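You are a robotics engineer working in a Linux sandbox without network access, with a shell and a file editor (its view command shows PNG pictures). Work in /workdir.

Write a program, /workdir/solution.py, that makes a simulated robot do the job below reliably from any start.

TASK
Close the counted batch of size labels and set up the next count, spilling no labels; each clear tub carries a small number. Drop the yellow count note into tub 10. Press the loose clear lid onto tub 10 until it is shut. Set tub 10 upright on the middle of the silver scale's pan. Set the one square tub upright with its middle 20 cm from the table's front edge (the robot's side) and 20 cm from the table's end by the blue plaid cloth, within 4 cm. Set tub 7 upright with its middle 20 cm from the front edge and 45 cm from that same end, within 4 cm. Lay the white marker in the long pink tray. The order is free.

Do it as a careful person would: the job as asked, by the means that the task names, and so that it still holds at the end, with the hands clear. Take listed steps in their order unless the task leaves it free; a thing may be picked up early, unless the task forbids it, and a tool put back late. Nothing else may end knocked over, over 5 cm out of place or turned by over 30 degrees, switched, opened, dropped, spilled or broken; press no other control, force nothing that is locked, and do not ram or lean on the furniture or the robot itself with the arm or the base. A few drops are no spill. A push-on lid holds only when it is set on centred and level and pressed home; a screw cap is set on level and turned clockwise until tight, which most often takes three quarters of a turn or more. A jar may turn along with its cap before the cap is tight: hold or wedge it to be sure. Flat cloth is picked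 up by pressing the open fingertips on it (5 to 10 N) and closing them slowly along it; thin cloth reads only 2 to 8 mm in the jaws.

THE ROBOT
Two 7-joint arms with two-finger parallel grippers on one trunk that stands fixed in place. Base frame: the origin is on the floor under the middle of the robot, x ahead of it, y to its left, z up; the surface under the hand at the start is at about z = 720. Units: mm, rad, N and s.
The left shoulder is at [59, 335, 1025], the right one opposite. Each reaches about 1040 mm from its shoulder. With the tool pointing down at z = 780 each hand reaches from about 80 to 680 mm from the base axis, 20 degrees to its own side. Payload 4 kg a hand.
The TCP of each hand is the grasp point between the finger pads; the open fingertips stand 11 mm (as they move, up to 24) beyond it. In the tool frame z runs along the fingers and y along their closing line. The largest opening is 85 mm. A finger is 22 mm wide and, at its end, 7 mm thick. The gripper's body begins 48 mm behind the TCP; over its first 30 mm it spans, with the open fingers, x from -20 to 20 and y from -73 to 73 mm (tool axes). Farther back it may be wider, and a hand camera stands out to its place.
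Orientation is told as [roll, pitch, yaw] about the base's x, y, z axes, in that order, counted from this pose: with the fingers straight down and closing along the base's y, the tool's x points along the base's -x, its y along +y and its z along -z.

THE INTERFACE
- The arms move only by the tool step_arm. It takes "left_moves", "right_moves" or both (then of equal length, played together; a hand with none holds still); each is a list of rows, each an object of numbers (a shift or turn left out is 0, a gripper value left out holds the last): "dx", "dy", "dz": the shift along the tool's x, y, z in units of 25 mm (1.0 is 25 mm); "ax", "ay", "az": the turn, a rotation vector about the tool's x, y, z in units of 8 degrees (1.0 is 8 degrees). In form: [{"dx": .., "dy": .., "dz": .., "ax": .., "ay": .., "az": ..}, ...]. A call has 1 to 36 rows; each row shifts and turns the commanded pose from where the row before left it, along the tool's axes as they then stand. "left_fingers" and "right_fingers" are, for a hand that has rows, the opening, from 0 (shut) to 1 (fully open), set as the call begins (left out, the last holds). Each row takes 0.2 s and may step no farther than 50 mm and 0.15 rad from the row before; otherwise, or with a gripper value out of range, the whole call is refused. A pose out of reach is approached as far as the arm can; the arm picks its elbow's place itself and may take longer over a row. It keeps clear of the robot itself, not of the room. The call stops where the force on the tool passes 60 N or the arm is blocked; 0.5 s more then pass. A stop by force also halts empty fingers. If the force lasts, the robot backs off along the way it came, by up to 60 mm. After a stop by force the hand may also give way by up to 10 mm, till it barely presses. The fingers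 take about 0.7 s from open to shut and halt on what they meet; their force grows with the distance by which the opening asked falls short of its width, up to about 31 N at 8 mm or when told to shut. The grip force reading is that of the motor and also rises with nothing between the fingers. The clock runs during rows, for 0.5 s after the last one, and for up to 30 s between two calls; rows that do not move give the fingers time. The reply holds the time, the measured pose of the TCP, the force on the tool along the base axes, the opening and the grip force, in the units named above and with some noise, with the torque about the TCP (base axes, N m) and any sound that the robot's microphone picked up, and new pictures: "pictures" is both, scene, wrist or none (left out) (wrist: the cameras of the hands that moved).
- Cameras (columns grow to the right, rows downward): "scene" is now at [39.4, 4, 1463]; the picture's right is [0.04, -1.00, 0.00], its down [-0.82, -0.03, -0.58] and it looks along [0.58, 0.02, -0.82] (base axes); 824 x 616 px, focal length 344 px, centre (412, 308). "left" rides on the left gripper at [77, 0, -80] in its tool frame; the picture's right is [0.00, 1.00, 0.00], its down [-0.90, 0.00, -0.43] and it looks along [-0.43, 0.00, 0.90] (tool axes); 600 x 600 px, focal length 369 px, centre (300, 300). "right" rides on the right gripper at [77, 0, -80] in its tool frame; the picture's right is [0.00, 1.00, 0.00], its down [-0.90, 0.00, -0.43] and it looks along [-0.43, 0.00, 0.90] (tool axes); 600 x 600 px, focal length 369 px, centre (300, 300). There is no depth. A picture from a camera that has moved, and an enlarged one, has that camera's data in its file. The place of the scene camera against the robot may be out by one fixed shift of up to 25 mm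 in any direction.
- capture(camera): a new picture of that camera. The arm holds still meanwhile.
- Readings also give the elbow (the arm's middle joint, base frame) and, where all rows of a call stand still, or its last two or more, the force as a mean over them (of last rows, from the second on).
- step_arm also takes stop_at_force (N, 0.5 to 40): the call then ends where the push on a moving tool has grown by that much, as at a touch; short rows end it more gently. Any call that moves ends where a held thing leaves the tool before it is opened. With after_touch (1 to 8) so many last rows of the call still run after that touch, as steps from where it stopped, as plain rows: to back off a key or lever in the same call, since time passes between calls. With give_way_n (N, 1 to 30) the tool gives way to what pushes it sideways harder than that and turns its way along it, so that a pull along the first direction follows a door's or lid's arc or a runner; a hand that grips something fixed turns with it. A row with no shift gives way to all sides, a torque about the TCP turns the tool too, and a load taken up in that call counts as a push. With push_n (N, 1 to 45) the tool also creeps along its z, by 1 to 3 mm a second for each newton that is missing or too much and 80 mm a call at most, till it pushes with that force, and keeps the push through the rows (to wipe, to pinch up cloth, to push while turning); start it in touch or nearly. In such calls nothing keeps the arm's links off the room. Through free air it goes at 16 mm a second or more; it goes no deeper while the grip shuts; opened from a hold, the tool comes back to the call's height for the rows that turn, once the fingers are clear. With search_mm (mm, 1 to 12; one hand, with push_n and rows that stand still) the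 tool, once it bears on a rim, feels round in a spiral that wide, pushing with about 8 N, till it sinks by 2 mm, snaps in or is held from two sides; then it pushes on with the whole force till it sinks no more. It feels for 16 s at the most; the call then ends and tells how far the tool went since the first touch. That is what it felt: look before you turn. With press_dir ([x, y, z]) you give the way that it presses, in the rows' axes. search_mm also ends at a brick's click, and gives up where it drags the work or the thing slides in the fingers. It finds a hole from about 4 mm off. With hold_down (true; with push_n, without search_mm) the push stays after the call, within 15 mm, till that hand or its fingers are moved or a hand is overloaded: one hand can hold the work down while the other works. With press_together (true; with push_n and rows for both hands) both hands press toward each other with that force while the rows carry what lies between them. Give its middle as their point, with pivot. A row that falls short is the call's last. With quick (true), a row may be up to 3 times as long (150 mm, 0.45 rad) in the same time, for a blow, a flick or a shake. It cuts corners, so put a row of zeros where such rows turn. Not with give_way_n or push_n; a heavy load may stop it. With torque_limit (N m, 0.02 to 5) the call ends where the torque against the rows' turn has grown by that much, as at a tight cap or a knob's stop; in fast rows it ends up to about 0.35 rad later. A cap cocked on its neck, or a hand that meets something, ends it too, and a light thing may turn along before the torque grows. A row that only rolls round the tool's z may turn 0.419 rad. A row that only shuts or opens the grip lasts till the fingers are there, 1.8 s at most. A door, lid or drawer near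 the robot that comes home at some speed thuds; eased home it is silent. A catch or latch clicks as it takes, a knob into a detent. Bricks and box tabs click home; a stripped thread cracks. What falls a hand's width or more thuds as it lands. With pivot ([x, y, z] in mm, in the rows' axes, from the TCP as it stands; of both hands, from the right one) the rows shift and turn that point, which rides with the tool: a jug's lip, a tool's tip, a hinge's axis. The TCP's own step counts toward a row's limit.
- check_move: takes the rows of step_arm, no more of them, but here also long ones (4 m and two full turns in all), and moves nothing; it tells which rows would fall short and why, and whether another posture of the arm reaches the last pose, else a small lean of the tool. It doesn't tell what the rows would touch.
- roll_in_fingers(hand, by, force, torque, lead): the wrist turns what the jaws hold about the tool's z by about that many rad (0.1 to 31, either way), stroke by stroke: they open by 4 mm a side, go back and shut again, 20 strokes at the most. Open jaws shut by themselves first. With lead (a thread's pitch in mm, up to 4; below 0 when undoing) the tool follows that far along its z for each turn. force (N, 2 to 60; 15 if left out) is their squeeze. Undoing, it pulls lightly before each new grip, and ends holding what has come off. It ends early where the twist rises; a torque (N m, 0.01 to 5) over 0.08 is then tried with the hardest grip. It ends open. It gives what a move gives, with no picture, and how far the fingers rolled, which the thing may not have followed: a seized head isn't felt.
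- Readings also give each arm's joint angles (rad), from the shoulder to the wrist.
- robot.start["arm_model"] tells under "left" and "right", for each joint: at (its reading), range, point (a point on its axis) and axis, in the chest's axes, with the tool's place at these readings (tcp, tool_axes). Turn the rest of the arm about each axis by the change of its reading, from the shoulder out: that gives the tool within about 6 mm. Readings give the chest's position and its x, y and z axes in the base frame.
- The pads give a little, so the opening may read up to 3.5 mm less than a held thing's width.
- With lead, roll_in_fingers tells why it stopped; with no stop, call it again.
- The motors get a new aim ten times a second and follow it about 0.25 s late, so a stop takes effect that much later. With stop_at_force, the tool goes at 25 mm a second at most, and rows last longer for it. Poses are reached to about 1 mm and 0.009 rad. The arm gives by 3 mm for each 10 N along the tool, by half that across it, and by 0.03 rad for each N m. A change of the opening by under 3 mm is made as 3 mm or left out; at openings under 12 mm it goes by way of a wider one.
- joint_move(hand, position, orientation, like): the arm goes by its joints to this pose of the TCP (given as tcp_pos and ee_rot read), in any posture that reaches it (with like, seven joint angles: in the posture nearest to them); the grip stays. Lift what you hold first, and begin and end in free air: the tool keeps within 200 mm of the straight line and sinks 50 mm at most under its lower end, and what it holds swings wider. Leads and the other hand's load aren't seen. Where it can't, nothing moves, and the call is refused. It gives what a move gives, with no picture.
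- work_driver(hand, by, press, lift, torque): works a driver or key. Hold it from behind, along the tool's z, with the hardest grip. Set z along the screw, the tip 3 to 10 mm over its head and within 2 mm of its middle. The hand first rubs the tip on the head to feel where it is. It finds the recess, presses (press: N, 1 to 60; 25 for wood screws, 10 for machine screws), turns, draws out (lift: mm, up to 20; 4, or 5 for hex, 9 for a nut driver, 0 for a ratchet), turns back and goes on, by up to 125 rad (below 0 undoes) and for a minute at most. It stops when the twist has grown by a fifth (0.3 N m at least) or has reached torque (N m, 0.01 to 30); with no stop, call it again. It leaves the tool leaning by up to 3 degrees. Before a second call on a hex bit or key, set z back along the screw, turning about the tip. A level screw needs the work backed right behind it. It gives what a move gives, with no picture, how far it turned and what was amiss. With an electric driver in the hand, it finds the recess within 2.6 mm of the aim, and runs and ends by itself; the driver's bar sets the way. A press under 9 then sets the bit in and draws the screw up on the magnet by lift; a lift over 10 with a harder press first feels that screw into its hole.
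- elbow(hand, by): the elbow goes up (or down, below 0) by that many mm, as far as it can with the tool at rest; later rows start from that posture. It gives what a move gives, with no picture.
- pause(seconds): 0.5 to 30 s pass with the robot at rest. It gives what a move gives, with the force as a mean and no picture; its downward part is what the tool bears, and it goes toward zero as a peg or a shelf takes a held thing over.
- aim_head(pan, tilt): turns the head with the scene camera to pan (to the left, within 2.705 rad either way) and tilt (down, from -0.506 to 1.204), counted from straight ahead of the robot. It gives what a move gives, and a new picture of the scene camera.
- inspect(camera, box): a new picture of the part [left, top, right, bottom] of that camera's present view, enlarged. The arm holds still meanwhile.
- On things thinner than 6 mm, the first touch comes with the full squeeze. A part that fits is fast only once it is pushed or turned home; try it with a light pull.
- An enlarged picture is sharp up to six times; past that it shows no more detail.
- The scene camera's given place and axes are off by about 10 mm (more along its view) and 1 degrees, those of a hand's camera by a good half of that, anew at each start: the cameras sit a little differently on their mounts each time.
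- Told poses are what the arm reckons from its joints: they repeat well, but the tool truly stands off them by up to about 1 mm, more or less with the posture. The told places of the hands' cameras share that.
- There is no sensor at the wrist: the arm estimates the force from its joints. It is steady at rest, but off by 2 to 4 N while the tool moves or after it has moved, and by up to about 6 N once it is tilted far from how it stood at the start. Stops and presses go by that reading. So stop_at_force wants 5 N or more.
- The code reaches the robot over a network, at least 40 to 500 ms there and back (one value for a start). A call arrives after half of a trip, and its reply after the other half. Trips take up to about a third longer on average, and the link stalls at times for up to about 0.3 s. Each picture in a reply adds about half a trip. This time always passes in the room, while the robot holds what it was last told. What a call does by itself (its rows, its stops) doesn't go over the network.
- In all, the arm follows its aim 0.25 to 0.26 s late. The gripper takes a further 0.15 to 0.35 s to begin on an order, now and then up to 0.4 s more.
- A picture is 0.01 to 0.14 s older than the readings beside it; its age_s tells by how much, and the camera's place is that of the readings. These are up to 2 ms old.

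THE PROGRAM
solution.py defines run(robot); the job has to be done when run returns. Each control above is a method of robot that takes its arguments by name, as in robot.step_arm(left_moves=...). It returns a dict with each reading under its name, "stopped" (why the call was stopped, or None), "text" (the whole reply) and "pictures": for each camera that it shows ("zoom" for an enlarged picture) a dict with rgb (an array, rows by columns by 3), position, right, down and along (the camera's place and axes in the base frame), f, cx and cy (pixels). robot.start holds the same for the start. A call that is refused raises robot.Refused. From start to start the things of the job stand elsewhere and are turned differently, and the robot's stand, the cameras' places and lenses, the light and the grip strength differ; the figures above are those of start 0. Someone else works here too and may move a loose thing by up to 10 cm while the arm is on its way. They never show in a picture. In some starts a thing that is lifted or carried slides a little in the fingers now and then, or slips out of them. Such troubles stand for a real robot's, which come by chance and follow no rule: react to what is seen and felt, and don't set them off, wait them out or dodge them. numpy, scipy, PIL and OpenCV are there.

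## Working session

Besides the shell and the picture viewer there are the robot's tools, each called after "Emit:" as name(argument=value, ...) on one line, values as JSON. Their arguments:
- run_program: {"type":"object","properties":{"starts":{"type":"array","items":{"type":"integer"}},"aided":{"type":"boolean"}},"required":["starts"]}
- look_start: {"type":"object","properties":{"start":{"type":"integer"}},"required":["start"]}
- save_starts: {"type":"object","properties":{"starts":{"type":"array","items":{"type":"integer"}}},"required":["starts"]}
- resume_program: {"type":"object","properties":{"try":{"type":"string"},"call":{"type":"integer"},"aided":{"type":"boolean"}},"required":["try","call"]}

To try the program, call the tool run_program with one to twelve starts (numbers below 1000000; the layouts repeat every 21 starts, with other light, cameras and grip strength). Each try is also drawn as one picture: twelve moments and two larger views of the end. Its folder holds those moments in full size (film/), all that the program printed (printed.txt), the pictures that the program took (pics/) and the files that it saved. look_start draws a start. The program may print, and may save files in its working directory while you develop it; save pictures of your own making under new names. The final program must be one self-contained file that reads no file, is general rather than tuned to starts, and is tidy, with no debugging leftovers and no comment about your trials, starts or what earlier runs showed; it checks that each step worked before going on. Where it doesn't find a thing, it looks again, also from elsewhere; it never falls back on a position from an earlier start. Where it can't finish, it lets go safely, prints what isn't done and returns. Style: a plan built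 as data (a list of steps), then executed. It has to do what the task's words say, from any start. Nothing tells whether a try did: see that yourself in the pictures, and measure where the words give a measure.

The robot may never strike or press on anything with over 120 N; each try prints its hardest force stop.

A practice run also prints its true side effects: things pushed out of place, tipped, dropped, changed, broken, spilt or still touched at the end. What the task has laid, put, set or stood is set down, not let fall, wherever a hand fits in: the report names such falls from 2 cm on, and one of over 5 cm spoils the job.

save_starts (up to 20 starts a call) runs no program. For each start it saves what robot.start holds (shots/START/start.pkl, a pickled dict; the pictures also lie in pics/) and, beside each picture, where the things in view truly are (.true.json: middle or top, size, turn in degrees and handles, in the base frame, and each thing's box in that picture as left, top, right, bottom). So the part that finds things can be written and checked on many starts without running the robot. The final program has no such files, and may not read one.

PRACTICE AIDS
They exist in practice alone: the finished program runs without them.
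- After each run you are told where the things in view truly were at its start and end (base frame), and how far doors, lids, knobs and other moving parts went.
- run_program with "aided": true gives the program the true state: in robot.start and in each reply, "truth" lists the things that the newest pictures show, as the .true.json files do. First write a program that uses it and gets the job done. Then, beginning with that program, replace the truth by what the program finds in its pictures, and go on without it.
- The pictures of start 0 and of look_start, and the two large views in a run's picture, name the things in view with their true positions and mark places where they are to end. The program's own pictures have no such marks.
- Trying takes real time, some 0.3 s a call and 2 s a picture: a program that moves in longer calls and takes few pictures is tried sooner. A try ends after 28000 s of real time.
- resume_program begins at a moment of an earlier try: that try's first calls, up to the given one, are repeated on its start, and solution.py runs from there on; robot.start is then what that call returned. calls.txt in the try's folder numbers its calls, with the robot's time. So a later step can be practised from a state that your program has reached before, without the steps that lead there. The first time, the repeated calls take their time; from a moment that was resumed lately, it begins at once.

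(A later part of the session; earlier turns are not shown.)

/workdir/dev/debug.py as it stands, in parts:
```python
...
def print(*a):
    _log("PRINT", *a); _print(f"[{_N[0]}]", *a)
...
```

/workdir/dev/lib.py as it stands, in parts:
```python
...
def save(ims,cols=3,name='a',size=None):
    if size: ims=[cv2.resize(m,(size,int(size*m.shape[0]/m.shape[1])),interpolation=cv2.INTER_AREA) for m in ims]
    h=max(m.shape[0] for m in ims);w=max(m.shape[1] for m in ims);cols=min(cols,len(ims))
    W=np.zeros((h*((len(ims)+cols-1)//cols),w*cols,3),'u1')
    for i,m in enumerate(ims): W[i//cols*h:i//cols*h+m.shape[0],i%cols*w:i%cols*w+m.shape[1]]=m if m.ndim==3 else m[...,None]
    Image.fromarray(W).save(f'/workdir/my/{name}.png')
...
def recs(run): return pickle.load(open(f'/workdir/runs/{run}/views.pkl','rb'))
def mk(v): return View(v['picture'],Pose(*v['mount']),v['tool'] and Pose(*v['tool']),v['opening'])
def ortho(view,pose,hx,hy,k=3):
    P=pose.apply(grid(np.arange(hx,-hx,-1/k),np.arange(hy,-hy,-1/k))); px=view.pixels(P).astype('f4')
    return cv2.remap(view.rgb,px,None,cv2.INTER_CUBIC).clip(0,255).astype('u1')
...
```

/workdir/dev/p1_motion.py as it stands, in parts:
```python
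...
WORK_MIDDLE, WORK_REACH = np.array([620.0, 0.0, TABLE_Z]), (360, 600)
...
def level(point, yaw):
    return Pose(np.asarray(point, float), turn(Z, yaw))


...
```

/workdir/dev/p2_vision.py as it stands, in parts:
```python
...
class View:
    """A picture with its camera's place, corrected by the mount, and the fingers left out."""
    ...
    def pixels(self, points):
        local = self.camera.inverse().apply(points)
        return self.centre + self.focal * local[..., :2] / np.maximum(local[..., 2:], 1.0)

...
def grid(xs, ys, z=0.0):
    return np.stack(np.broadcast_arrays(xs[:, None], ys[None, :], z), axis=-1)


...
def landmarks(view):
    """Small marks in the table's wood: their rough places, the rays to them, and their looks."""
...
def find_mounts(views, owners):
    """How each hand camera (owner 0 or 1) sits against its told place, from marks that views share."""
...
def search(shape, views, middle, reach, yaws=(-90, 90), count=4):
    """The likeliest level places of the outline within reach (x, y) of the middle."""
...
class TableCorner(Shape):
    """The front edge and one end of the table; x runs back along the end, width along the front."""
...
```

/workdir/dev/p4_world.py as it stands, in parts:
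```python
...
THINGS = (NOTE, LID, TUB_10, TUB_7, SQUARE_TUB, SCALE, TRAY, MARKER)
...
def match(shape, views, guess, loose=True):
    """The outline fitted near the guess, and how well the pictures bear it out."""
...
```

Emit:
run_program(starts=[7,9,12,13,14,15,16,18,19,20,21,29], aided=true)

```text
start 7: the program did not end by itself; ended at 57 s after 35 calls; force stops 0; side effects: none; picture: runs/034_start7/film.png
truly, at the start (base frame, mm): count note middle [490.0, 310.0, 721.0], its own corners [[461.0, 323.0, 722.0], [476.0, 282.0, 722.0], [519.0, 297.0, 720.0], [504.0, 338.0, 720.0]], 100% lying open; number 10 tub middle [380.0, 99.0, 749.0], turned -123.0 degrees; kitchen scale pan top [438.0, -250.0, 738.0], turned -90.0 degrees; marker pen middle [684.0, 58.0, 727.0], turned -37.0 degrees; pen tray top [575.0, -185.0, 724.0], turned -90.0 degrees; number 7 tub middle [778.0, -34.0, 742.0], turned -101.0 degrees; square number 8 tub middle [700.0, 256.0, 756.0], turned -90.0 degrees; tub lid middle [450.0, -70.0, 723.0], turned -90.0 degrees; kitchen scale middle [420.0, -250.0, 729.0], turned -90.0 degrees; long pink tray middle [575.0, -185.0, 725.0], turned -90.0 degrees; kitchen scale tare button middle [334.0, -305.0, 739.0], slid to -0.0 (shut 0.0, open 2.0); count slip middle [576.0, -3.0, 724.0], its own corners [[565.0, 5.0, 725.0], [570.0, -16.0, 725.0], [588.0, -12.0, 725.0], [583.0, 10.0, 725.0]], 100% lying open; xxxl size label middle [648.0, 293.0, 727.0], its own corners [[653.0, 306.0, 725.0], [639.0, 304.0, 725.0], [642.0, 280.0, 727.0], [656.0, 282.0, 728.0]], 100% lying open; xxxl size label middle [655.0, 286.0, 730.0], its own corners [[659.0, 272.0, 731.0], [668.0, 282.0, 733.0], [652.0, 299.0, 728.0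], [642.0, 289.0, 728.0]], 100% lying open; xxxl size label middle [650.0, 264.0, 729.0], its own corners [[659.0, 274.0, 730.0], [645.0, 277.0, 729.0], [641.0, 253.0, 728.0], [654.0, 251.0, 730.0]], 100% lying open; xxxl size label middle [657.0, 258.0, 731.0], its own corners [[649.0, 247.0, 732.0], [643.0, 259.0, 732.0], [665.0, 269.0, 730.0], [671.0, 256.0, 730.0]], 100% lying open
truly, at the end (base frame, mm): count note middle [490.0, 310.0, 721.0], its own corners [[461.0, 323.0, 722.0], [476.0, 282.0, 722.0], [519.0, 297.0, 720.0], [504.0, 338.0, 720.0]], 100% lying open; number 10 tub middle [380.0, 99.0, 749.0], turned -123.0 degrees; kitchen scale pan top [438.0, -250.0, 738.0], turned -90.0 degrees; marker pen middle [684.0, 58.0, 727.0], turned -37.0 degrees; pen tray top [575.0, -185.0, 724.0], turned -90.0 degrees; number 7 tub middle [778.0, -34.0, 742.0], turned -101.0 degrees; square number 8 tub middle [700.0, 256.0, 756.0], turned -90.0 degrees; filled mailing bag middle [670.0, -363.0, 765.0]; sack of cloth offcuts middle [771.0, -324.0, 770.0], turned -90.0 degrees; bag of pocket linings middle [946.0, -303.0, 940.0]; pack of folded shirts middle [942.0, -351.0, 887.0], turned -90.0 degrees; long pink tray middle [575.0, -185.0, 725.0], turned -90.0 degrees; bale of cream cloth middle [936.0, -342.0, 792.0], turned -90.0 degrees; kitchen scale middle [420.0, -250.0, 729.0], turned -90.0 degrees; kitchen scale tare button middle [334.0, -305.0, 739.0], slid to -0.0 (shut 0.0, open 2.0)
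truly, parts that move: kitchen scale tare button slides from 0 (shut) to 2 (open) mm: -0 at the start, -0 to -0 on the way, -0 at the end

start 9: the simulator could not run this start; take another

start 12: the program ran to its end; ended at 112 s after 58 calls; force stops 0; side effects: none; picture: runs/034_start12/film.png
truly, at the start (base frame, mm): count note middle [490.0, 260.0, 721.0], its own corners [[461.0, 273.0, 722.0], [476.0, 232.0, 722.0], [519.0, 247.0, 720.0], [504.0, 288.0, 720.0]], 100% lying open; number 10 tub middle [438.0, 46.0, 749.0], turned 71.0 degrees; kitchen scale pan top [438.0, -300.0, 738.0], turned -90.0 degrees; marker pen middle [684.0, 8.0, 727.0], turned -37.0 degrees; pen tray top [575.0, -235.0, 724.0], turned -90.0 degrees; number 7 tub middle [778.0, -84.0, 742.0], turned -101.0 degrees; square number 8 tub middle [700.0, 206.0, 756.0], turned -90.0 degrees; tub lid middle [450.0, -120.0, 723.0], turned -90.0 degrees; xxxl size label middle [642.0, 182.0, 728.0], its own corners [[648.0, 194.0, 730.0], [636.0, 193.0, 725.0], [635.0, 170.0, 726.0], [648.0, 170.0, 733.0]], 100% lying open; xxxl size label middle [650.0, 214.0, 729.0], its own corners [[659.0, 224.0, 730.0], [645.0, 227.0, 729.0], [641.0, 203.0, 728.0], [654.0, 201.0, 730.0]], 100% lying open; xxxl size label middle [648.0, 174.0, 729.0], its own corners [[644.0, 187.0, 727.0], [657.0, 185.0, 731.0], [653.0, 161.0, 731.0], [640.0, 163.0, 728.0]], 100% lying open; xxxl size label middle [657.0, 208.0, 731.0], its own corners [[649.0, 197.0, 732.0], [643.0, 209.0, 732.0], [665.0, 219.0, 730.0], [671.0, 206.0, 730.0]], 100% lying open; xxxl size label middle [655.0, 236.0, 730.0], its own corners [[659.0, 222.0, 731.0], [668.0, 232.0, 733.0], [652.0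, 249.0, 728.0], [642.0, 239.0, 728.0]], 100% lying open; xxxl size label middle [661.0, 207.0, 732.0], its own corners [[648.0, 205.0, 733.0], [657.0, 194.0, 734.0], [675.0, 210.0, 730.0], [665.0, 221.0, 731.0]], 100% lying open; xxl size label middle [651.0, 198.0, 727.0], its own corners [[653.0, 184.0, 726.0], [640.0, 190.0, 725.0], [649.0, 212.0, 728.0], [662.0, 206.0, 728.0]], 100% lying open; xxxl size label middle [649.0, 176.0, 728.0], its own corners [[659.0, 167.0, 730.0], [662.0, 181.0, 730.0], [640.0, 185.0, 725.0], [637.0, 172.0, 725.0]], 100% lying open
truly, at the end (base frame, mm): count note middle [490.0, 260.0, 721.0], its own corners [[461.0, 273.0, 722.0], [476.0, 232.0, 722.0], [519.0, 247.0, 720.0], [504.0, 288.0, 720.0]], 100% lying open; number 10 tub middle [438.0, 46.0, 749.0], turned 71.0 degrees; kitchen scale pan top [438.0, -300.0, 738.0], turned -90.0 degrees; marker pen middle [684.0, 8.0, 727.0], turned -37.0 degrees; pen tray top [575.0, -235.0, 724.0], turned -90.0 degrees; number 7 tub middle [778.0, -84.0, 742.0], turned -101.0 degrees; square number 8 tub middle [700.0, 206.0, 756.0], turned -90.0 degrees; count slip middle [576.0, -53.0, 724.0], its own corners [[565.0, -45.0, 725.0], [570.0, -66.0, 725.0], [588.0, -62.0, 725.0], [583.0, -40.0, 725.0]], 100% lying open; tub lid middle [450.0, -120.0, 723.0], turned -90.0 degrees; tape tag middle [633.0, -40.0, 721.0], turned -72.0 degrees; xxxl size label middle [642.0, 182.0, 728.0], its own corners [[648.0, 194.0, 730.0], [636.0, 193.0, 725.0], [635.0, 170.0, 726.0], [648.0, 170.0, 733.0]], 100% lying open; xxxl size label middle [669.0, 157.0, 730.0], its own corners [[680.0, 166.0, 730.0], [682.0, 153.0, 730.0], [659.0, 148.0, 729.0], [656.0, 162.0, 731.0]], 100% lying open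; xxxl size label middle [691.0, 156.0, 730.0], its own corners [[696.0, 169.0, 732.0], [704.0, 158.0, 731.0], [685.0, 144.0, 727.0], [677.0, 155.0, 729.0]], 100% lying open; kitchen scale tare button middle [334.0, -355.0, 739.0], slid to -0.0 (shut 0.0, open 2.0); xxxl size label middle [681.0, 184.0, 730.0], its own corners [[681.0, 198.0, 729.0], [693.0, 191.0, 728.0], [680.0, 170.0, 731.0], [668.0, 178.0, 732.0]], 100% lying open; stray blank label middle [702.0, -8.0, 721.0], its own corners [[690.0, -15.0, 721.0], [702.0, -22.0, 721.0], [714.0, 0.0, 721.0], [701.0, 6.0, 721.0]], 100% lying open
truly, parts that move: kitchen scale tare button slides from 0 (shut) to 2 (open) mm: -0 at the start, -0 to -0 on the way, -0 at the end
calls 58 cpu 95

start 13: the program ran to its end; ended at 107 s after 56 calls; force stops 0; side effects: none; picture: runs/034_start13/film.png
truly, at the start (base frame, mm): count note middle [540.0, 210.0, 721.0], its own corners [[511.0, 223.0, 722.0], [526.0, 182.0, 722.0], [569.0, 197.0, 720.0], [554.0, 238.0, 720.0]], 100% lying open; number 10 tub middle [505.0, -27.0, 749.0], turned 98.0 degrees; kitchen scale pan top [488.0, -350.0, 738.0], turned -90.0 degrees; marker pen middle [734.0, -42.0, 727.0], turned -37.0 degrees; pen tray top [626.0, -285.0, 724.0], turned -90.0 degrees; number 7 tub middle [828.0, -134.0, 742.0], turned -101.0 degrees; square number 8 tub middle [749.0, 157.0, 756.0], turned -90.0 degrees; kitchen scale middle [470.0, -350.0, 729.0], turned -90.0 degrees; tub lid middle [500.0, -170.0, 723.0], turned -90.0 degrees; long pink tray middle [626.0, -285.0, 725.0], turned -90.0 degrees; kitchen scale tare button middle [384.0, -405.0, 739.0], slid to -0.0 (shut 0.0, open 2.0); xxxl size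 label middle [700.0, 164.0, 729.0], its own corners [[709.0, 174.0, 730.0], [695.0, 177.0, 729.0], [691.0, 153.0, 728.0], [704.0, 151.0, 730.0]], 100% lying open; xxxl size label middle [692.0, 132.0, 728.0], its own corners [[698.0, 144.0, 730.0], [686.0, 144.0, 725.0], [685.0, 120.0, 726.0], [698.0, 120.0, 733.0]], 100% lying open; xxxl size label middle [697.0, 193.0, 727.0], its own corners [[703.0, 206.0, 725.0], [689.0, 204.0, 725.0], [692.0, 180.0, 727.0], [706.0, 182.0, 728.0]], 100% lying open; xxxl size label middle [705.0, 186.0, 730.0], its own corners [[709.0, 172.0, 731.0], [718.0, 182.0, 733.0], [702.0, 199.0, 728.0], [692.0, 189.0, 728.0]], 100% lying open; xxxl size label middle [700.0, 183.0, 726.0], its own corners [[712.0, 175.0, 726.0], [699.0, 169.0, 728.0], [689.0, 190.0, 725.0], [702.0, 196.0, 726.0]], 100% lying open
truly, at the end (base frame, mm): count note middle [540.0, 210.0, 721.0], its own corners [[511.0, 223.0, 722.0], [526.0, 182.0, 722.0], [569.0, 197.0, 720.0], [554.0, 238.0, 720.0]], 100% lying open; number 10 tub middle [505.0, -27.0, 749.0], turned 98.0 degrees; kitchen scale pan top [488.0, -350.0, 738.0], turned -90.0 degrees; marker pen middle [734.0, -42.0, 727.0], turned -37.0 degrees; pen tray top [626.0, -285.0, 724.0], turned -90.0 degrees; number 7 tub middle [828.0, -134.0, 742.0], turned -101.0 degrees; square number 8 tub middle [749.0, 157.0, 756.0], turned -90.0 degrees; count slip middle [627.0, -103.0, 724.0], its own corners [[615.0, -95.0, 725.0], [620.0, -116.0, 725.0], [638.0, -111.0, 725.0], [633.0, -90.0, 725.0]], 100% lying open; tub lid middle [500.0, -170.0, 723.0], turned -90.0 degrees; tape tag middle [683.0, -90.0, 721.0], turned -72.0 degrees; kitchen scale tare button middle [384.0, -405.0, 739.0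], slid to -0.0 (shut 0.0, open 2.0); xxxl size label middle [692.0, 132.0, 728.0], its own corners [[698.0, 144.0, 730.0], [686.0, 144.0, 725.0], [685.0, 120.0, 726.0], [698.0, 120.0, 733.0]], 100% lying open; xxxl size label middle [719.0, 107.0, 730.0], its own corners [[730.0, 117.0, 730.0], [732.0, 103.0, 730.0], [709.0, 98.0, 729.0], [706.0, 112.0, 731.0]], 100% lying open; stray blank label middle [752.0, -58.0, 721.0], its own corners [[740.0, -65.0, 721.0], [752.0, -72.0, 721.0], [764.0, -50.0, 721.0], [751.0, -44.0, 721.0]], 100% lying open; eraser middle [754.0, -88.0, 723.0], turned -57.0 degrees; marker cap middle [768.0, 3.0, 728.0], turned -37.0 degrees
truly, parts that move: kitchen scale tare button slides from 0 (shut) to 2 (open) mm: -0 at the start, -0 to -0 on the way, -0 at the end
calls 56 cpu 94

start 14: the program ran to its end; ended at 133 s after 56 calls; force stops 0; side effects: none; picture: runs/034_start14/film.png
truly, at the start (base frame, mm): count note middle [540.0, 260.0, 721.0], its own corners [[511.0, 273.0, 722.0], [526.0, 232.0, 722.0], [569.0, 247.0, 720.0], [554.0, 288.0, 720.0]], 100% lying open; number 10 tub middle [472.0, 47.0, 749.0], turned -92.0 degrees; kitchen scale pan top [488.0, -300.0, 738.0], turned -90.0 degrees; marker pen middle [734.0, 8.0, 727.0], turned -37.0 degrees; pen tray top [625.0, -235.0, 724.0], turned -90.0 degrees; number 7 tub middle [828.0, -84.0, 742.0], turned -101.0 degrees; work table top [715.0, -350.0, 720.0], turned -90.0 degrees; square number 8 tub middle [750.0, 206.0, 756.0], turned -90.0 degrees; tub lid middle [500.0, -120.0, 723.0], turned -90.0 degrees; kitchen scale middle [470.0, -300.0, 729.0], turned -90.0 degrees; xxxl size label middle [697.0, 243.0, 727.0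], its own corners [[703.0, 256.0, 725.0], [689.0, 254.0, 725.0], [692.0, 230.0, 727.0], [706.0, 232.0, 728.0]], 100% lying open; xxxl size label middle [700.0, 214.0, 729.0], its own corners [[709.0, 224.0, 730.0], [695.0, 227.0, 729.0], [691.0, 203.0, 728.0], [704.0, 201.0, 730.0]], 100% lying open; xxxl size label middle [692.0, 182.0, 728.0], its own corners [[698.0, 194.0, 730.0], [686.0, 193.0, 725.0], [685.0, 170.0, 726.0], [698.0, 170.0, 733.0]], 100% lying open; xxxl size label middle [705.0, 236.0, 730.0], its own corners [[709.0, 222.0, 731.0], [718.0, 232.0, 733.0], [702.0, 249.0, 728.0], [692.0, 239.0, 728.0]], 100% lying open; xxxl size label middle [707.0, 208.0, 731.0], its own corners [[699.0, 197.0, 732.0], [693.0, 209.0, 732.0], [715.0, 219.0, 730.0], [721.0, 206.0, 730.0]], 100% lying open; xxl size label middle [701.0, 198.0, 727.0], its own corners [[703.0, 184.0, 726.0], [690.0, 190.0, 725.0], [699.0, 212.0, 728.0], [712.0, 206.0, 728.0]], 100% lying open
truly, at the end (base frame, mm): count note middle [540.0, 260.0, 721.0], its own corners [[511.0, 273.0, 722.0], [526.0, 232.0, 722.0], [569.0, 247.0, 720.0], [554.0, 288.0, 720.0]], 100% lying open; number 10 tub middle [472.0, 47.0, 749.0], turned -92.0 degrees; kitchen scale pan top [488.0, -300.0, 738.0], turned -90.0 degrees; marker pen middle [734.0, 8.0, 727.0], turned -37.0 degrees; pen tray top [625.0, -235.0, 724.0], turned -90.0 degrees; number 7 tub middle [828.0, -84.0, 742.0], turned -101.0 degrees; work table top [715.0, -350.0, 720.0], turned -90.0 degrees; square number 8 tub middle [750.0, 206.0, 756.0], turned -90.0 degrees; tub lid middle [500.0, -120.0, 723.0], turned -90.0 degrees; count slip middle [626.0, -53.0, 724.0], its own corners [[615.0, -45.0, 725.0], [620.0, -66.0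, 725.0], [638.0, -62.0, 725.0], [633.0, -40.0, 725.0]], 100% lying open; tape tag middle [683.0, -40.0, 721.0], turned -72.0 degrees; xxxl size label middle [692.0, 182.0, 728.0], its own corners [[698.0, 194.0, 730.0], [686.0, 193.0, 725.0], [685.0, 170.0, 726.0], [698.0, 170.0, 733.0]], 100% lying open; kitchen scale tare button middle [384.0, -355.0, 739.0], slid to -0.0 (shut 0.0, open 2.0); stray blank label middle [752.0, -8.0, 721.0], its own corners [[740.0, -15.0, 721.0], [752.0, -22.0, 721.0], [764.0, -1.0, 721.0], [751.0, 6.0, 721.0]], 100% lying open; xxxl size label middle [705.0, 236.0, 730.0], its own corners [[709.0, 222.0, 731.0], [718.0, 232.0, 733.0], [702.0, 249.0, 728.0], [692.0, 239.0, 728.0]], 100% lying open; marker cap middle [768.0, 53.0, 728.0], turned -37.0 degrees
truly, parts that move: kitchen scale tare button slides from 0 (shut) to 2 (open) mm: -0 at the start, -0 to -0 on the way, -0 at the end
calls 56 cpu 69

start 15: the simulator could not run this start; take another

start 16: the program ran to its end; ended at 138 s after 56 calls; force stops 0; side effects: none; picture: runs/034_start16/film.png
truly, at the start (base frame, mm): count note middle [540.0, 260.0, 721.0], its own corners [[511.0, 273.0, 722.0], [526.0, 232.0, 722.0], [569.0, 247.0, 720.0], [554.0, 288.0, 720.0]], 100% lying open; number 10 tub middle [473.0, 37.0, 749.0], turned -66.0 degrees; kitchen scale pan top [488.0, -300.0, 738.0], turned -90.0 degrees; marker pen middle [734.0, 8.0, 727.0], turned -37.0 degrees; pen tray top [625.0, -235.0, 724.0], turned -90.0 degrees; number 7 tub middle [828.0, -84.0, 742.0], turned -101.0 degrees; square number 8 tub middle [750.0, 206.0, 756.0], turned -90.0 degrees; xxxl size label middle [697.0, 243.0, 727.0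], its own corners [[703.0, 256.0, 725.0], [689.0, 254.0, 725.0], [692.0, 230.0, 727.0], [706.0, 232.0, 728.0]], 100% lying open; tub lid middle [500.0, -120.0, 723.0], turned -90.0 degrees; xxxl size label middle [700.0, 214.0, 729.0], its own corners [[709.0, 224.0, 730.0], [695.0, 227.0, 729.0], [691.0, 203.0, 728.0], [704.0, 201.0, 730.0]], 100% lying open; xxxl size label middle [692.0, 182.0, 728.0], its own corners [[698.0, 194.0, 730.0], [686.0, 193.0, 725.0], [685.0, 170.0, 726.0], [698.0, 170.0, 733.0]], 100% lying open; xxxl size label middle [705.0, 236.0, 730.0], its own corners [[709.0, 222.0, 731.0], [718.0, 232.0, 733.0], [702.0, 249.0, 728.0], [692.0, 239.0, 728.0]], 100% lying open; xxxl size label middle [707.0, 208.0, 731.0], its own corners [[699.0, 197.0, 732.0], [693.0, 209.0, 732.0], [715.0, 219.0, 730.0], [721.0, 206.0, 730.0]], 100% lying open; xxl size label middle [701.0, 198.0, 727.0], its own corners [[703.0, 184.0, 726.0], [690.0, 190.0, 725.0], [699.0, 212.0, 728.0], [712.0, 206.0, 728.0]], 100% lying open; xxxl size label middle [711.0, 207.0, 732.0], its own corners [[698.0, 204.0, 733.0], [707.0, 194.0, 734.0], [725.0, 210.0, 730.0], [715.0, 221.0, 731.0]], 100% lying open; xxxl size label middle [698.0, 174.0, 729.0], its own corners [[694.0, 187.0, 727.0], [707.0, 185.0, 731.0], [703.0, 161.0, 731.0], [690.0, 163.0, 728.0]], 100% lying open
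truly, at the end (base frame, mm): count note middle [540.0, 260.0, 721.0], its own corners [[511.0, 273.0, 722.0], [526.0, 232.0, 722.0], [569.0, 247.0, 720.0], [554.0, 288.0, 720.0]], 100% lying open; number 10 tub middle [473.0, 37.0, 749.0], turned -66.0 degrees; kitchen scale pan top [488.0, -300.0, 738.0], turned -90.0 degrees; marker pen middle [734.0, 8.0, 727.0], turned -37.0 degrees; pen tray top [625.0, -235.0, 724.0], turned -90.0 degrees; number 7 tub middle [828.0, -84.0, 742.0], turned -101.0 degrees; square number 8 tub middle [750.0, 206.0, 756.0], turned -90.0 degrees; tub lid middle [500.0, -120.0, 723.0], turned -90.0 degrees; count slip middle [626.0, -53.0, 724.0], its own corners [[615.0, -45.0, 725.0], [620.0, -66.0, 725.0], [638.0, -62.0, 725.0], [633.0, -40.0, 725.0]], 100% lying open; tape tag middle [683.0, -40.0, 721.0], turned -72.0 degrees; xxxl size label middle [692.0, 182.0, 728.0], its own corners [[698.0, 194.0, 730.0], [686.0, 193.0, 725.0], [685.0, 170.0, 726.0], [698.0, 170.0, 733.0]], 100% lying open; kitchen scale tare button middle [384.0, -355.0, 739.0], slid to -0.0 (shut 0.0, open 2.0); xxxl size label middle [719.0, 157.0, 730.0], its own corners [[730.0, 166.0, 730.0], [732.0, 153.0, 730.0], [709.0, 148.0, 729.0], [706.0, 162.0, 731.0]], 100% lying open; stray blank label middle [752.0, -8.0, 721.0], its own corners [[740.0, -15.0, 721.0], [752.0, -22.0, 721.0], [764.0, -1.0, 721.0], [751.0, 6.0, 721.0]], 100% lying open; eraser middle [754.0, -38.0, 723.0], turned -57.0 degrees; xxxl size label middle [705.0, 236.0, 730.0], its own corners [[709.0, 222.0, 731.0], [718.0, 232.0, 733.0], [702.0, 249.0, 728.0], [692.0, 239.0, 728.0]], 100% lying open
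truly, parts that move: kitchen scale tare button slides from 0 (shut) to 2 (open) mm: -0 at the start, -0 to -0 on the way, -0 at the end
calls 56 cpu 59

start 18: the program ran to its end; ended at 114 s after 56 calls; force stops 0; side effects: none; picture: runs/034_start18/film.png
truly, at the start (base frame, mm): count note middle [540.0, 310.0, 721.0], its own corners [[511.0, 323.0, 722.0], [526.0, 282.0, 722.0], [569.0, 297.0, 720.0], [554.0, 338.0, 720.0]], 100% lying open; number 10 tub middle [487.0, 102.0, 749.0], turned -87.0 degrees; kitchen scale pan top [488.0, -250.0, 738.0], turned -90.0 degrees; marker pen middle [734.0, 58.0, 727.0], turned -37.0 degrees; pen tray top [625.0, -185.0, 724.0], turned -90.0 degrees; number 7 tub middle [828.0, -34.0, 742.0], turned -101.0 degrees; square number 8 tub middle [750.0, 256.0, 756.0], turned -90.0 degrees; kitchen scale middle [470.0, -250.0, 729.0], turned -90.0 degrees; tub lid middle [500.0, -70.0, 723.0], turned -90.0 degrees; kitchen scale tare button middle [384.0, -305.0, 739.0], slid to -0.0 (shut 0.0, open 2.0); long pink tray middle [625.0, -185.0, 725.0], turned -90.0 degrees; xxxl size label middle [698.0, 293.0, 727.0], its own corners [[703.0, 306.0, 725.0], [689.0, 304.0, 725.0], [692.0, 280.0, 727.0], [706.0, 282.0, 728.0]], 100% lying open; xxxl size label middle [700.0, 264.0, 729.0], its own corners [[709.0, 274.0, 730.0], [695.0, 277.0, 729.0], [691.0, 253.0, 728.0], [704.0, 251.0, 730.0]], 100% lying open; xxxl size label middle [705.0, 286.0, 730.0], its own corners [[709.0, 272.0, 731.0], [718.0, 282.0, 733.0], [702.0, 299.0, 728.0], [692.0, 289.0, 728.0]], 100% lying open; xxxl size label middle [692.0, 232.0, 728.0], its own corners [[699.0, 244.0, 730.0], [686.0, 243.0,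 725.0], [685.0, 220.0, 726.0], [698.0, 220.0, 733.0]], 100% lying open; xxxl size label middle [707.0, 258.0, 731.0], its own corners [[699.0, 247.0, 732.0], [693.0, 259.0, 732.0], [715.0, 269.0, 730.0], [721.0, 256.0, 730.0]], 100% lying open
truly, at the end (base frame, mm): count note middle [540.0, 310.0, 721.0], its own corners [[511.0, 323.0, 722.0], [526.0, 282.0, 722.0], [569.0, 297.0, 720.0], [554.0, 338.0, 720.0]], 100% lying open; number 10 tub middle [487.0, 102.0, 749.0], turned -87.0 degrees; kitchen scale pan top [488.0, -250.0, 738.0], turned -90.0 degrees; marker pen middle [734.0, 58.0, 727.0], turned -37.0 degrees; pen tray top [625.0, -185.0, 724.0], turned -90.0 degrees; number 7 tub middle [828.0, -34.0, 742.0], turned -101.0 degrees; square number 8 tub middle [750.0, 256.0, 756.0], turned -90.0 degrees; count slip middle [626.0, -3.0, 724.0], its own corners [[615.0, 5.0, 725.0], [620.0, -16.0, 725.0], [638.0, -12.0, 725.0], [633.0, 10.0, 725.0]], 100% lying open; tub lid middle [500.0, -70.0, 723.0], turned -90.0 degrees; tape tag middle [683.0, 10.0, 721.0], turned -72.0 degrees; xxxl size label middle [692.0, 232.0, 728.0], its own corners [[699.0, 244.0, 730.0], [686.0, 243.0, 725.0], [685.0, 220.0, 726.0], [698.0, 220.0, 733.0]], 100% lying open; xxxl size label middle [705.0, 286.0, 730.0], its own corners [[709.0, 272.0, 731.0], [718.0, 282.0, 733.0], [702.0, 299.0, 728.0], [692.0, 289.0, 728.0]], 100% lying open; stray blank label middle [752.0, 42.0, 721.0], its own corners [[740.0, 35.0, 721.0], [752.0, 28.0, 721.0], [764.0, 49.0, 721.0], [751.0, 56.0, 721.0]], 100% lying open; marker cap middle [768.0, 103.0, 728.0], turned -37.0 degrees; eraser middle [754.0, 12.0, 723.0], turned -57.0 degrees; kitchen scale tare button middle [384.0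, -305.0, 739.0], slid to -0.0 (shut 0.0, open 2.0)
truly, parts that move: kitchen scale tare button slides from 0 (shut) to 2 (open) mm: -0 at the start, -0 to -0 on the way, -0 at the end
calls 56 cpu 69

start 19: the program did not end by itself; ended at 59 s after 35 calls; force stops 0; side effects: none; picture: runs/034_start19/film.png
truly, at the start (base frame, mm): count note middle [540.0, 310.0, 721.0], its own corners [[511.0, 323.0, 722.0], [526.0, 282.0, 722.0], [569.0, 297.0, 720.0], [554.0, 338.0, 720.0]], 100% lying open; number 10 tub middle [465.0, 86.0, 749.0], turned -118.0 degrees; kitchen scale pan top [488.0, -250.0, 738.0], turned -90.0 degrees; marker pen middle [734.0, 58.0, 727.0], turned -37.0 degrees; pen tray top [625.0, -185.0, 724.0], turned -90.0 degrees; number 7 tub middle [828.0, -34.0, 742.0], turned -101.0 degrees; work table top [715.0, -300.0, 720.0], turned -90.0 degrees; square number 8 tub middle [750.0, 256.0, 756.0], turned -90.0 degrees; kitchen scale middle [470.0, -250.0, 729.0], turned -90.0 degrees; tub lid middle [500.0, -70.0, 723.0], turned -90.0 degrees; long pink tray middle [625.0, -185.0, 725.0], turned -90.0 degrees; kitchen scale tare button middle [384.0, -305.0, 739.0], slid to -0.0 (shut 0.0, open 2.0); xxxl size label middle [692.0, 232.0, 728.0], its own corners [[699.0, 244.0, 730.0], [686.0, 243.0, 725.0], [685.0, 220.0, 726.0], [698.0, 220.0, 733.0]], 100% lying open; xxxl size label middle [698.0, 224.0, 729.0], its own corners [[694.0, 237.0, 727.0], [707.0, 235.0, 731.0], [703.0, 211.0, 731.0], [690.0, 213.0, 728.0]], 100% lying open; xxxl size label middle [699.0, 226.0, 728.0], its own corners [[709.0, 217.0, 730.0], [712.0, 231.0, 730.0], [690.0, 235.0, 725.0], [687.0, 222.0, 725.0]],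 100% lying open; count slip middle [626.0, -3.0, 724.0], its own corners [[615.0, 5.0, 725.0], [620.0, -16.0, 725.0], [638.0, -12.0, 725.0], [633.0, 10.0, 725.0]], 100% lying open
truly, at the end (base frame, mm): count note middle [540.0, 310.0, 721.0], its own corners [[511.0, 323.0, 722.0], [526.0, 282.0, 722.0], [569.0, 297.0, 720.0], [554.0, 338.0, 720.0]], 100% lying open; number 10 tub middle [465.0, 86.0, 749.0], turned -118.0 degrees; kitchen scale pan top [488.0, -250.0, 738.0], turned -90.0 degrees; marker pen middle [734.0, 58.0, 727.0], turned -37.0 degrees; pen tray top [625.0, -185.0, 724.0], turned -90.0 degrees; number 7 tub middle [828.0, -34.0, 742.0], turned -101.0 degrees; square number 8 tub middle [750.0, 256.0, 756.0], turned -90.0 degrees; filled mailing bag middle [720.0, -363.0, 765.0]; sack of cloth offcuts middle [821.0, -324.0, 770.0], turned -90.0 degrees; long pink tray middle [625.0, -185.0, 725.0], turned -90.0 degrees; bag of pocket linings middle [996.0, -303.0, 940.0]; pack of folded shirts middle [992.0, -351.0, 887.0], turned -90.0 degrees; kitchen scale middle [470.0, -250.0, 729.0], turned -90.0 degrees; bale of cream cloth middle [986.0, -342.0, 792.0], turned -90.0 degrees; kitchen scale tare button middle [384.0, -305.0, 739.0], slid to -0.0 (shut 0.0, open 2.0); tub lid middle [500.0, -70.0, 723.0], turned -90.0 degrees
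truly, parts that move: kitchen scale tare button slides from 0 (shut) to 2 (open) mm: -0 at the start, -0 to -0 on the way, -0 at the end

start 20: the program ran to its end; ended at 136 s after 56 calls; force stops 0; side effects: none; picture: runs/034_start20/film.png
truly, at the start (base frame, mm): count note middle [540.0, 260.0, 721.0], its own corners [[511.0, 273.0, 722.0], [526.0, 232.0, 722.0], [569.0, 247.0, 720.0], [554.0, 288.0, 720.0]], 100% lying open; number 10 tub middle [484.0, 52.0, 749.0], turned -82.0 degrees; kitchen scale pan top [488.0, -300.0, 738.0], turned -90.0 degrees; marker pen middle [734.0, 8.0, 727.0], turned -37.0 degrees; pen tray top [625.0, -235.0, 724.0], turned -90.0 degrees; number 7 tub middle [828.0, -84.0, 742.0], turned -101.0 degrees; square number 8 tub middle [750.0, 206.0, 756.0], turned -90.0 degrees; kitchen scale middle [470.0, -300.0, 729.0], turned -90.0 degrees; kitchen scale tare button middle [384.0, -355.0, 739.0], slid to -0.0 (shut 0.0, open 2.0); tub lid middle [500.0, -120.0, 723.0], turned -90.0 degrees; long pink tray middle [625.0, -235.0, 725.0], turned -90.0 degrees; xxxl size label middle [692.0, 182.0, 728.0], its own corners [[698.0, 194.0, 730.0], [686.0, 193.0, 725.0], [685.0, 170.0, 726.0], [698.0, 170.0, 733.0]], 100% lying open; xxxl size label middle [700.0, 214.0, 729.0], its own corners [[709.0, 224.0, 730.0], [695.0, 227.0, 729.0], [691.0, 203.0, 728.0], [704.0, 201.0, 730.0]], 100% lying open; xxxl size label middle [697.0, 243.0, 727.0], its own corners [[703.0, 256.0, 725.0], [689.0, 254.0, 725.0], [692.0, 230.0, 727.0], [706.0, 232.0, 728.0]], 100% lying open; xxxl size label middle [698.0, 174.0, 729.0], its own corners [[694.0, 187.0, 727.0], [707.0, 185.0, 731.0], [703.0, 161.0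, 731.0], [690.0, 163.0, 728.0]], 100% lying open; xxxl size label middle [707.0, 208.0, 731.0], its own corners [[699.0, 197.0, 732.0], [693.0, 209.0, 732.0], [715.0, 219.0, 730.0], [721.0, 206.0, 730.0]], 100% lying open
truly, at the end (base frame, mm): count note middle [540.0, 260.0, 721.0], its own corners [[511.0, 273.0, 722.0], [526.0, 232.0, 722.0], [569.0, 247.0, 720.0], [554.0, 288.0, 720.0]], 100% lying open; number 10 tub middle [484.0, 52.0, 749.0], turned -82.0 degrees; kitchen scale pan top [488.0, -300.0, 738.0], turned -90.0 degrees; marker pen middle [734.0, 8.0, 727.0], turned -37.0 degrees; pen tray top [625.0, -235.0, 724.0], turned -90.0 degrees; number 7 tub middle [828.0, -84.0, 742.0], turned -101.0 degrees; square number 8 tub middle [750.0, 206.0, 756.0], turned -90.0 degrees; count slip middle [626.0, -53.0, 724.0], its own corners [[615.0, -45.0, 725.0], [620.0, -66.0, 725.0], [638.0, -62.0, 725.0], [633.0, -40.0, 725.0]], 100% lying open; tub lid middle [500.0, -120.0, 723.0], turned -90.0 degrees; tape tag middle [683.0, -40.0, 721.0], turned -72.0 degrees; xxxl size label middle [692.0, 182.0, 728.0], its own corners [[698.0, 194.0, 730.0], [686.0, 193.0, 725.0], [685.0, 170.0, 726.0], [698.0, 170.0, 733.0]], 100% lying open; xxxl size label middle [719.0, 157.0, 730.0], its own corners [[730.0, 166.0, 730.0], [732.0, 153.0, 730.0], [709.0, 148.0, 729.0], [706.0, 162.0, 731.0]], 100% lying open; kitchen scale tare button middle [384.0, -355.0, 739.0], slid to -0.0 (shut 0.0, open 2.0); xxxl size label middle [705.0, 236.0, 730.0], its own corners [[709.0, 222.0, 731.0], [718.0, 232.0, 733.0], [702.0, 249.0, 728.0], [692.0, 239.0, 728.0]], 100% lying open; stray blank label middle [752.0, -8.0, 721.0], its own corners [[740.0, -15.0, 721.0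], [752.0, -22.0, 721.0], [764.0, -1.0, 721.0], [751.0, 6.0, 721.0]], 100% lying open; marker cap middle [768.0, 53.0, 728.0], turned -37.0 degrees
truly, parts that move: kitchen scale tare button slides from 0 (shut) to 2 (open) mm: -0 at the start, -0 to -0 on the way, -0 at the end
calls 56 cpu 60

start 21: the simulator could not run this start; take another

start 29: the program ran to its end; ended at 152 s after 56 calls; force stops 0; side effects: none; picture: runs/034_start29/film.png
truly, at the start (base frame, mm): count note middle [590.0, 310.0, 721.0], its own corners [[561.0, 323.0, 722.0], [576.0, 282.0, 722.0], [619.0, 297.0, 720.0], [604.0, 338.0, 720.0]], 100% lying open; number 10 tub middle [487.0, 70.0, 749.0], turned 100.0 degrees; kitchen scale pan top [538.0, -250.0, 738.0], turned -90.0 degrees; marker pen middle [784.0, 58.0, 727.0], turned -37.0 degrees; pen tray top [676.0, -185.0, 724.0], turned -90.0 degrees; number 7 tub middle [878.0, -34.0, 742.0], turned -101.0 degrees; work table top [765.0, -300.0, 720.0], turned -90.0 degrees; square number 8 tub middle [799.0, 257.0, 756.0], turned -90.0 degrees; kitchen scale middle [520.0, -250.0, 729.0], turned -90.0 degrees; kitchen scale tare button middle [434.0, -305.0, 739.0], slid to -0.0 (shut 0.0, open 2.0); tub lid middle [550.0, -70.0, 723.0], turned -90.0 degrees; long pink tray middle [676.0, -185.0, 725.0], turned -90.0 degrees; count slip middle [677.0, -3.0, 724.0], its own corners [[665.0, 5.0, 725.0], [670.0, -16.0, 725.0], [688.0, -11.0, 725.0], [683.0, 10.0, 725.0]], 100% lying open; filled mailing bag middle [770.0, -363.0, 765.0]; tape tag middle [733.0, 10.0, 721.0], turned -72.0 degrees; xxxl size label middle [747.0, 293.0, 727.0], its own corners [[753.0, 306.0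, 725.0], [739.0, 304.0, 725.0], [742.0, 280.0, 727.0], [756.0, 282.0, 728.0]], 100% lying open
truly, at the end (base frame, mm): count note middle [590.0, 310.0, 721.0], its own corners [[561.0, 323.0, 722.0], [576.0, 282.0, 722.0], [619.0, 297.0, 720.0], [604.0, 338.0, 720.0]], 100% lying open; number 10 tub middle [487.0, 70.0, 749.0], turned 100.0 degrees; kitchen scale pan top [538.0, -250.0, 738.0], turned -90.0 degrees; marker pen middle [784.0, 58.0, 727.0], turned -37.0 degrees; pen tray top [676.0, -185.0, 724.0], turned -90.0 degrees; number 7 tub middle [878.0, -34.0, 742.0], turned -101.0 degrees; work table top [765.0, -300.0, 720.0], turned -90.0 degrees; square number 8 tub middle [799.0, 257.0, 756.0], turned -90.0 degrees; tub lid middle [550.0, -70.0, 723.0], turned -90.0 degrees; count slip middle [677.0, -3.0, 724.0], its own corners [[665.0, 5.0, 725.0], [670.0, -16.0, 725.0], [688.0, -11.0, 725.0], [683.0, 10.0, 725.0]], 100% lying open; tape tag middle [733.0, 10.0, 721.0], turned -72.0 degrees; xxxl size label middle [742.0, 232.0, 728.0], its own corners [[748.0, 244.0, 730.0], [736.0, 244.0, 725.0], [735.0, 220.0, 726.0], [748.0, 220.0, 733.0]], 100% lying open; kitchen scale tare button middle [434.0, -305.0, 739.0], slid to -0.0 (shut 0.0, open 2.0); long pink tray middle [676.0, -185.0, 725.0], turned -90.0 degrees; kitchen scale middle [520.0, -250.0, 729.0], turned -90.0 degrees
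truly, parts that move: kitchen scale tare button slides from 0 (shut) to 2 (open) mm: -0 at the start, -0 to -0 on the way, -0 at the end
calls 56 cpu 62
```

```bash
cd /workdir && ls runs/034_start7 runs/034_start19; cat runs/034_start7/printed.txt | tail; cat runs/034_start19/printed.txt | tail; tail -3 runs/034_start7/calls.txt; free -m; nproc; dmesg 2>/dev/null | tail -5; cat /sys/fs/cgroup/memory.max /sys/fs/cgroup/memory.peak /sys/fs/cgroup/memory.events 2>/dev/null
```

```text
runs/034_start19:
calls.txt
film
film.png
pics
printed.txt
solution.py

runs/034_start7:
calls.txt
film
film.png
pics
printed.txt
solution.py
33 53.1 s capture
34 56.4 s joint_move
35 56.5 s capture
               total        used        free      shared  buff/cache   available
Mem:            3984         363        3409          13         434        3621
Swap:              0           0           0
2
```

```bash
cd /workdir && cat > dev/q3.py <<'E'
import resource
exec(open('/workdir/dev/lib.py').read())
def mem(t): print(t, resource.getrusage(resource.RUSAGE_SELF).ru_maxrss//1024,'MB', round(time.process_time(),1),'s')
R=recs('034_start12'); mem('load')
V=[View(r['picture']) for r in R[:12]]; mem('views')
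landmarks(V[0]); mem('landmarks1')
m=find_mounts(V,[0]*6+[1]*6); mem('mounts')
V=[mk(r) for r in R[:12]]
for s in THINGS:
    search(s,V,WORK_MIDDLE+s.height*Z,WORK_REACH,count=8); mem(s.name)
E
python3 dev/q3.py
```

```text
load 117 MB 0.6 s
views 171 MB 0.6 s
landmarks1 518 MB 1.2 s
mounts 557 MB 8.7 s
the note 557 MB 9.9 s
the lid 557 MB 12.0 s
tub 10 557 MB 14.0 s
tub 7 557 MB 16.2 s
the square tub 557 MB 18.5 s
the scale 557 MB 20.6 s
the tray 557 MB 23.0 s
the marker 557 MB 24.3 s
```

```bash
cd /workdir && cat > dev/q4.py <<'E'
exec(open('/workdir/dev/lib.py').read())
runs=sorted(os.path.basename(os.path.dirname(f)) for f in glob.glob('/workdir/runs/03[34]_*/views.pkl'))
ims=[]
for run in runs:
    R=recs(run); T={}
    for r in R[:12]: T.update(r['truth'])
    n=T['count note']['centre']; c=np.array([n[0]-210,n[1]+240,720.])
    row=[]
    for i in (0,5):
        v=mk(R[i]); row.append(ortho(v,level(c+[140,0,0],0),160,60,1))
    ims.append(np.hstack(row))
    v=mk(R[0]); out=[]
    for dy in (-30,-8,8,16,24,40):
        px=v.pixels(grid(c[0]+np.arange(60,200,2.),np.array([c[1]+dy]),720)).astype('f4'); rgb=cv2.remap(v.rgb,px,None,cv2.INTER_LINEAR).reshape(-1,3)
        out.append(np.median(rgb,0).astype(int).tolist())
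    print(run,out)
save(ims,7,'a')
E
python3 dev/q4.py
```

```text
033_start1 [[138, 80, 38], [151, 87, 41], [65, 50, 26], [89, 70, 40], [109, 95, 73], [13, 13, 17]]
033_start17 [[95, 57, 27], [100, 59, 29], [59, 47, 24], [85, 69, 39], [93, 80, 61], [11, 12, 16]]
033_start2 [[104, 62, 30], [93, 54, 26], [91, 81, 70], [12, 30, 12], [44, 34, 17], [65, 54, 38]]
033_start4 [[144, 86, 44], [142, 84, 42], [97, 90, 80], [76, 71, 63], [81, 71, 58], [17, 29, 9]]
033_start5 [[186, 116, 65], [182, 112, 61], [130, 122, 113], [115, 110, 102], [86, 79, 69], [34, 46, 27]]
033_start6 [[125, 79, 43], [114, 72, 38], [100, 98, 89], [28, 42, 20], [88, 79, 60], [81, 73, 53]]
034_start12 [[136, 87, 46], [115, 73, 37], [27, 60, 30], [58, 47, 22], [90, 76, 46], [71, 59, 33]]
034_start13 [[167, 103, 56], [166, 100, 53], [113, 107, 99], [93, 87, 80], [96, 84, 72], [40, 42, 20]]
034_start14 [[115, 73, 40], [103, 64, 35], [24, 38, 25], [55, 51, 33], [51, 46, 27], [55, 48, 28]]
034_start16 [[124, 74, 36], [111, 65, 31], [16, 34, 14], [68, 55, 36], [45, 38, 14], [72, 59, 35]]
034_start18 [[118, 73, 36], [127, 79, 38], [111, 101, 79], [83, 70, 45], [9, 9, 8], [9, 11, 16]]
034_start20 [[130, 79, 39], [117, 70, 34], [18, 41, 19], [40, 29, 10], [70, 57, 33], [63, 51, 29]]
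034_start29 [[107, 63, 33], [114, 66, 36], [95, 80, 60], [85, 67, 44], [41, 33, 23], [10, 11, 16]]
```

View /workdir/my/a.png

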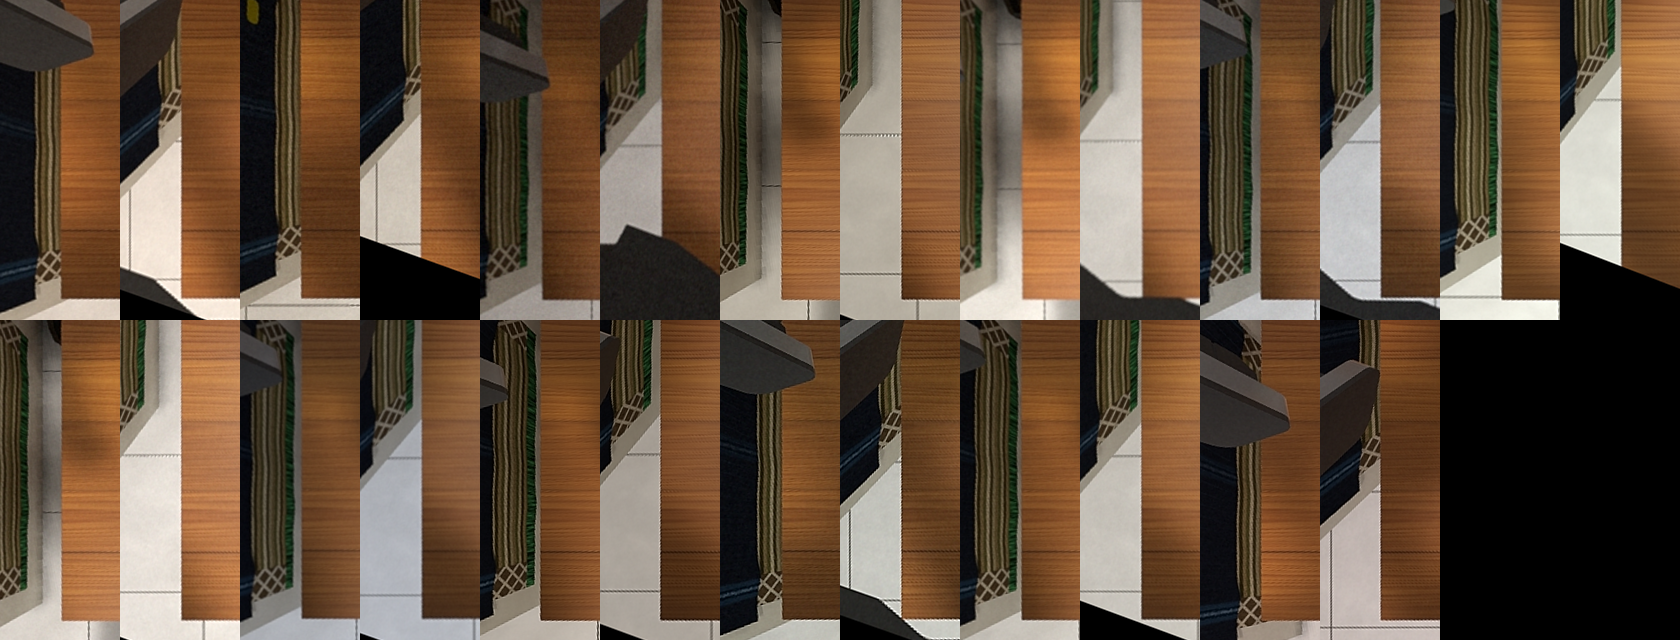

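```bash
cd /workdir && cat > dev/q5.py <<'E'
exec(open('/workdir/dev/lib.py').read())
runs=sorted(os.path.basename(os.path.dirname(f)) for f in glob.glob('/workdir/runs/03[34]_*/views.pkl'))
def c1(r,g,b): return np.maximum(3*(r-g)/(r+25),0.4)
def c2(r,g,b): return (r-g)/60
def c3(r,g,b): return np.maximum(r-g,12)/60
for run in runs:
    R=recs(run); T={}
    for r in R[:12]: T.update(r['truth'])
    n=T['count note']['centre']; c=np.array([n[0]-210,n[1]+240,720.])
    V=[mk(r) for r in R[:12]]; out=[]
    for cue in (c1,c2,c3):
        S=TableCorner("the table", 280, -450, 0, 0, cue)
        gs=search(S,V,np.array([330,480,720.]),200,(-20,20),count=1)
        p,s=match(S,V,gs[0]); out.append(f"{(p.p-c)[:2].round(1)} {p.yaw:.1f} {s:.2f}")
    print(run,' | '.join(out))
E
python3 dev/q5.py
```

```text
033_start1 [2.4 1.8] -0.2 0.80 | [2. 0.] -0.2 1.00 | [2. 0.] -0.2 1.00
033_start17 [ 2.5 -0.8] -0.1 0.77 | [ 1.9 -0.3] -0.1 1.00 | [ 1.5 -0.4] -0.0 1.00
033_start2 [ 0.5 -1.5] -0.1 0.96 | [ 0.3 -1.1] -0.1 1.00 | [ 0.3 -1.3] -0.1 1.00
033_start4 [ 0.9 -1.2] -0.1 0.98 | [ 0.5 -0.9] -0.1 1.00 | [ 0.6 -1.2] -0.1 1.00
033_start5 [ 1.2 -2.7] 0.1 0.92 | [ 0.5 -1.9] 0.1 1.00 | [ 0.6 -2.1] 0.1 1.00
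033_start6 [ 0.9 -0.9] 0.1 0.93 | [ 0.4 -0.2] 0.0 1.00 | [ 0.6 -0.6] 0.0 1.00
034_start12 [ 0.7 -1.8] -0.0 0.89 | [ 0.2 -1. ] -0.1 1.00 | [ 0.3 -1.4] -0.0 1.00
034_start13 [-0.1 -1.5] 0.0 0.89 | [-0.5 -1. ] -0.0 1.00 | [-0.3 -1.3] -0.0 1.00
034_start14 [ 2.7 -1.7] -0.1 0.91 | [ 1.7 -1. ] -0.1 1.00 | [ 2.2 -1.3] -0.1 1.00
034_start16 [ 0.3 -0.1] -0.0 0.93 | [-0.  0.] -0.1 1.00 | [ 0.  -0.1] -0.0 1.00
034_start18 [ 1.1 -0.8] -0.0 1.00 | [ 0.8 -1.2] -0.0 1.00 | [ 1.1 -1.4] -0.0 1.00
034_start20 [ 1.  -1.4] 0.0 0.94 | [ 0.4 -0.9] -0.0 1.00 | [ 0.6 -1.1] -0.0 1.00
034_start29 [0.5 0.7] -0.1 1.00 | [ 0.1 -0.5] -0.0 1.00 | [ 0.  -0.5] 0.0 1.00
```

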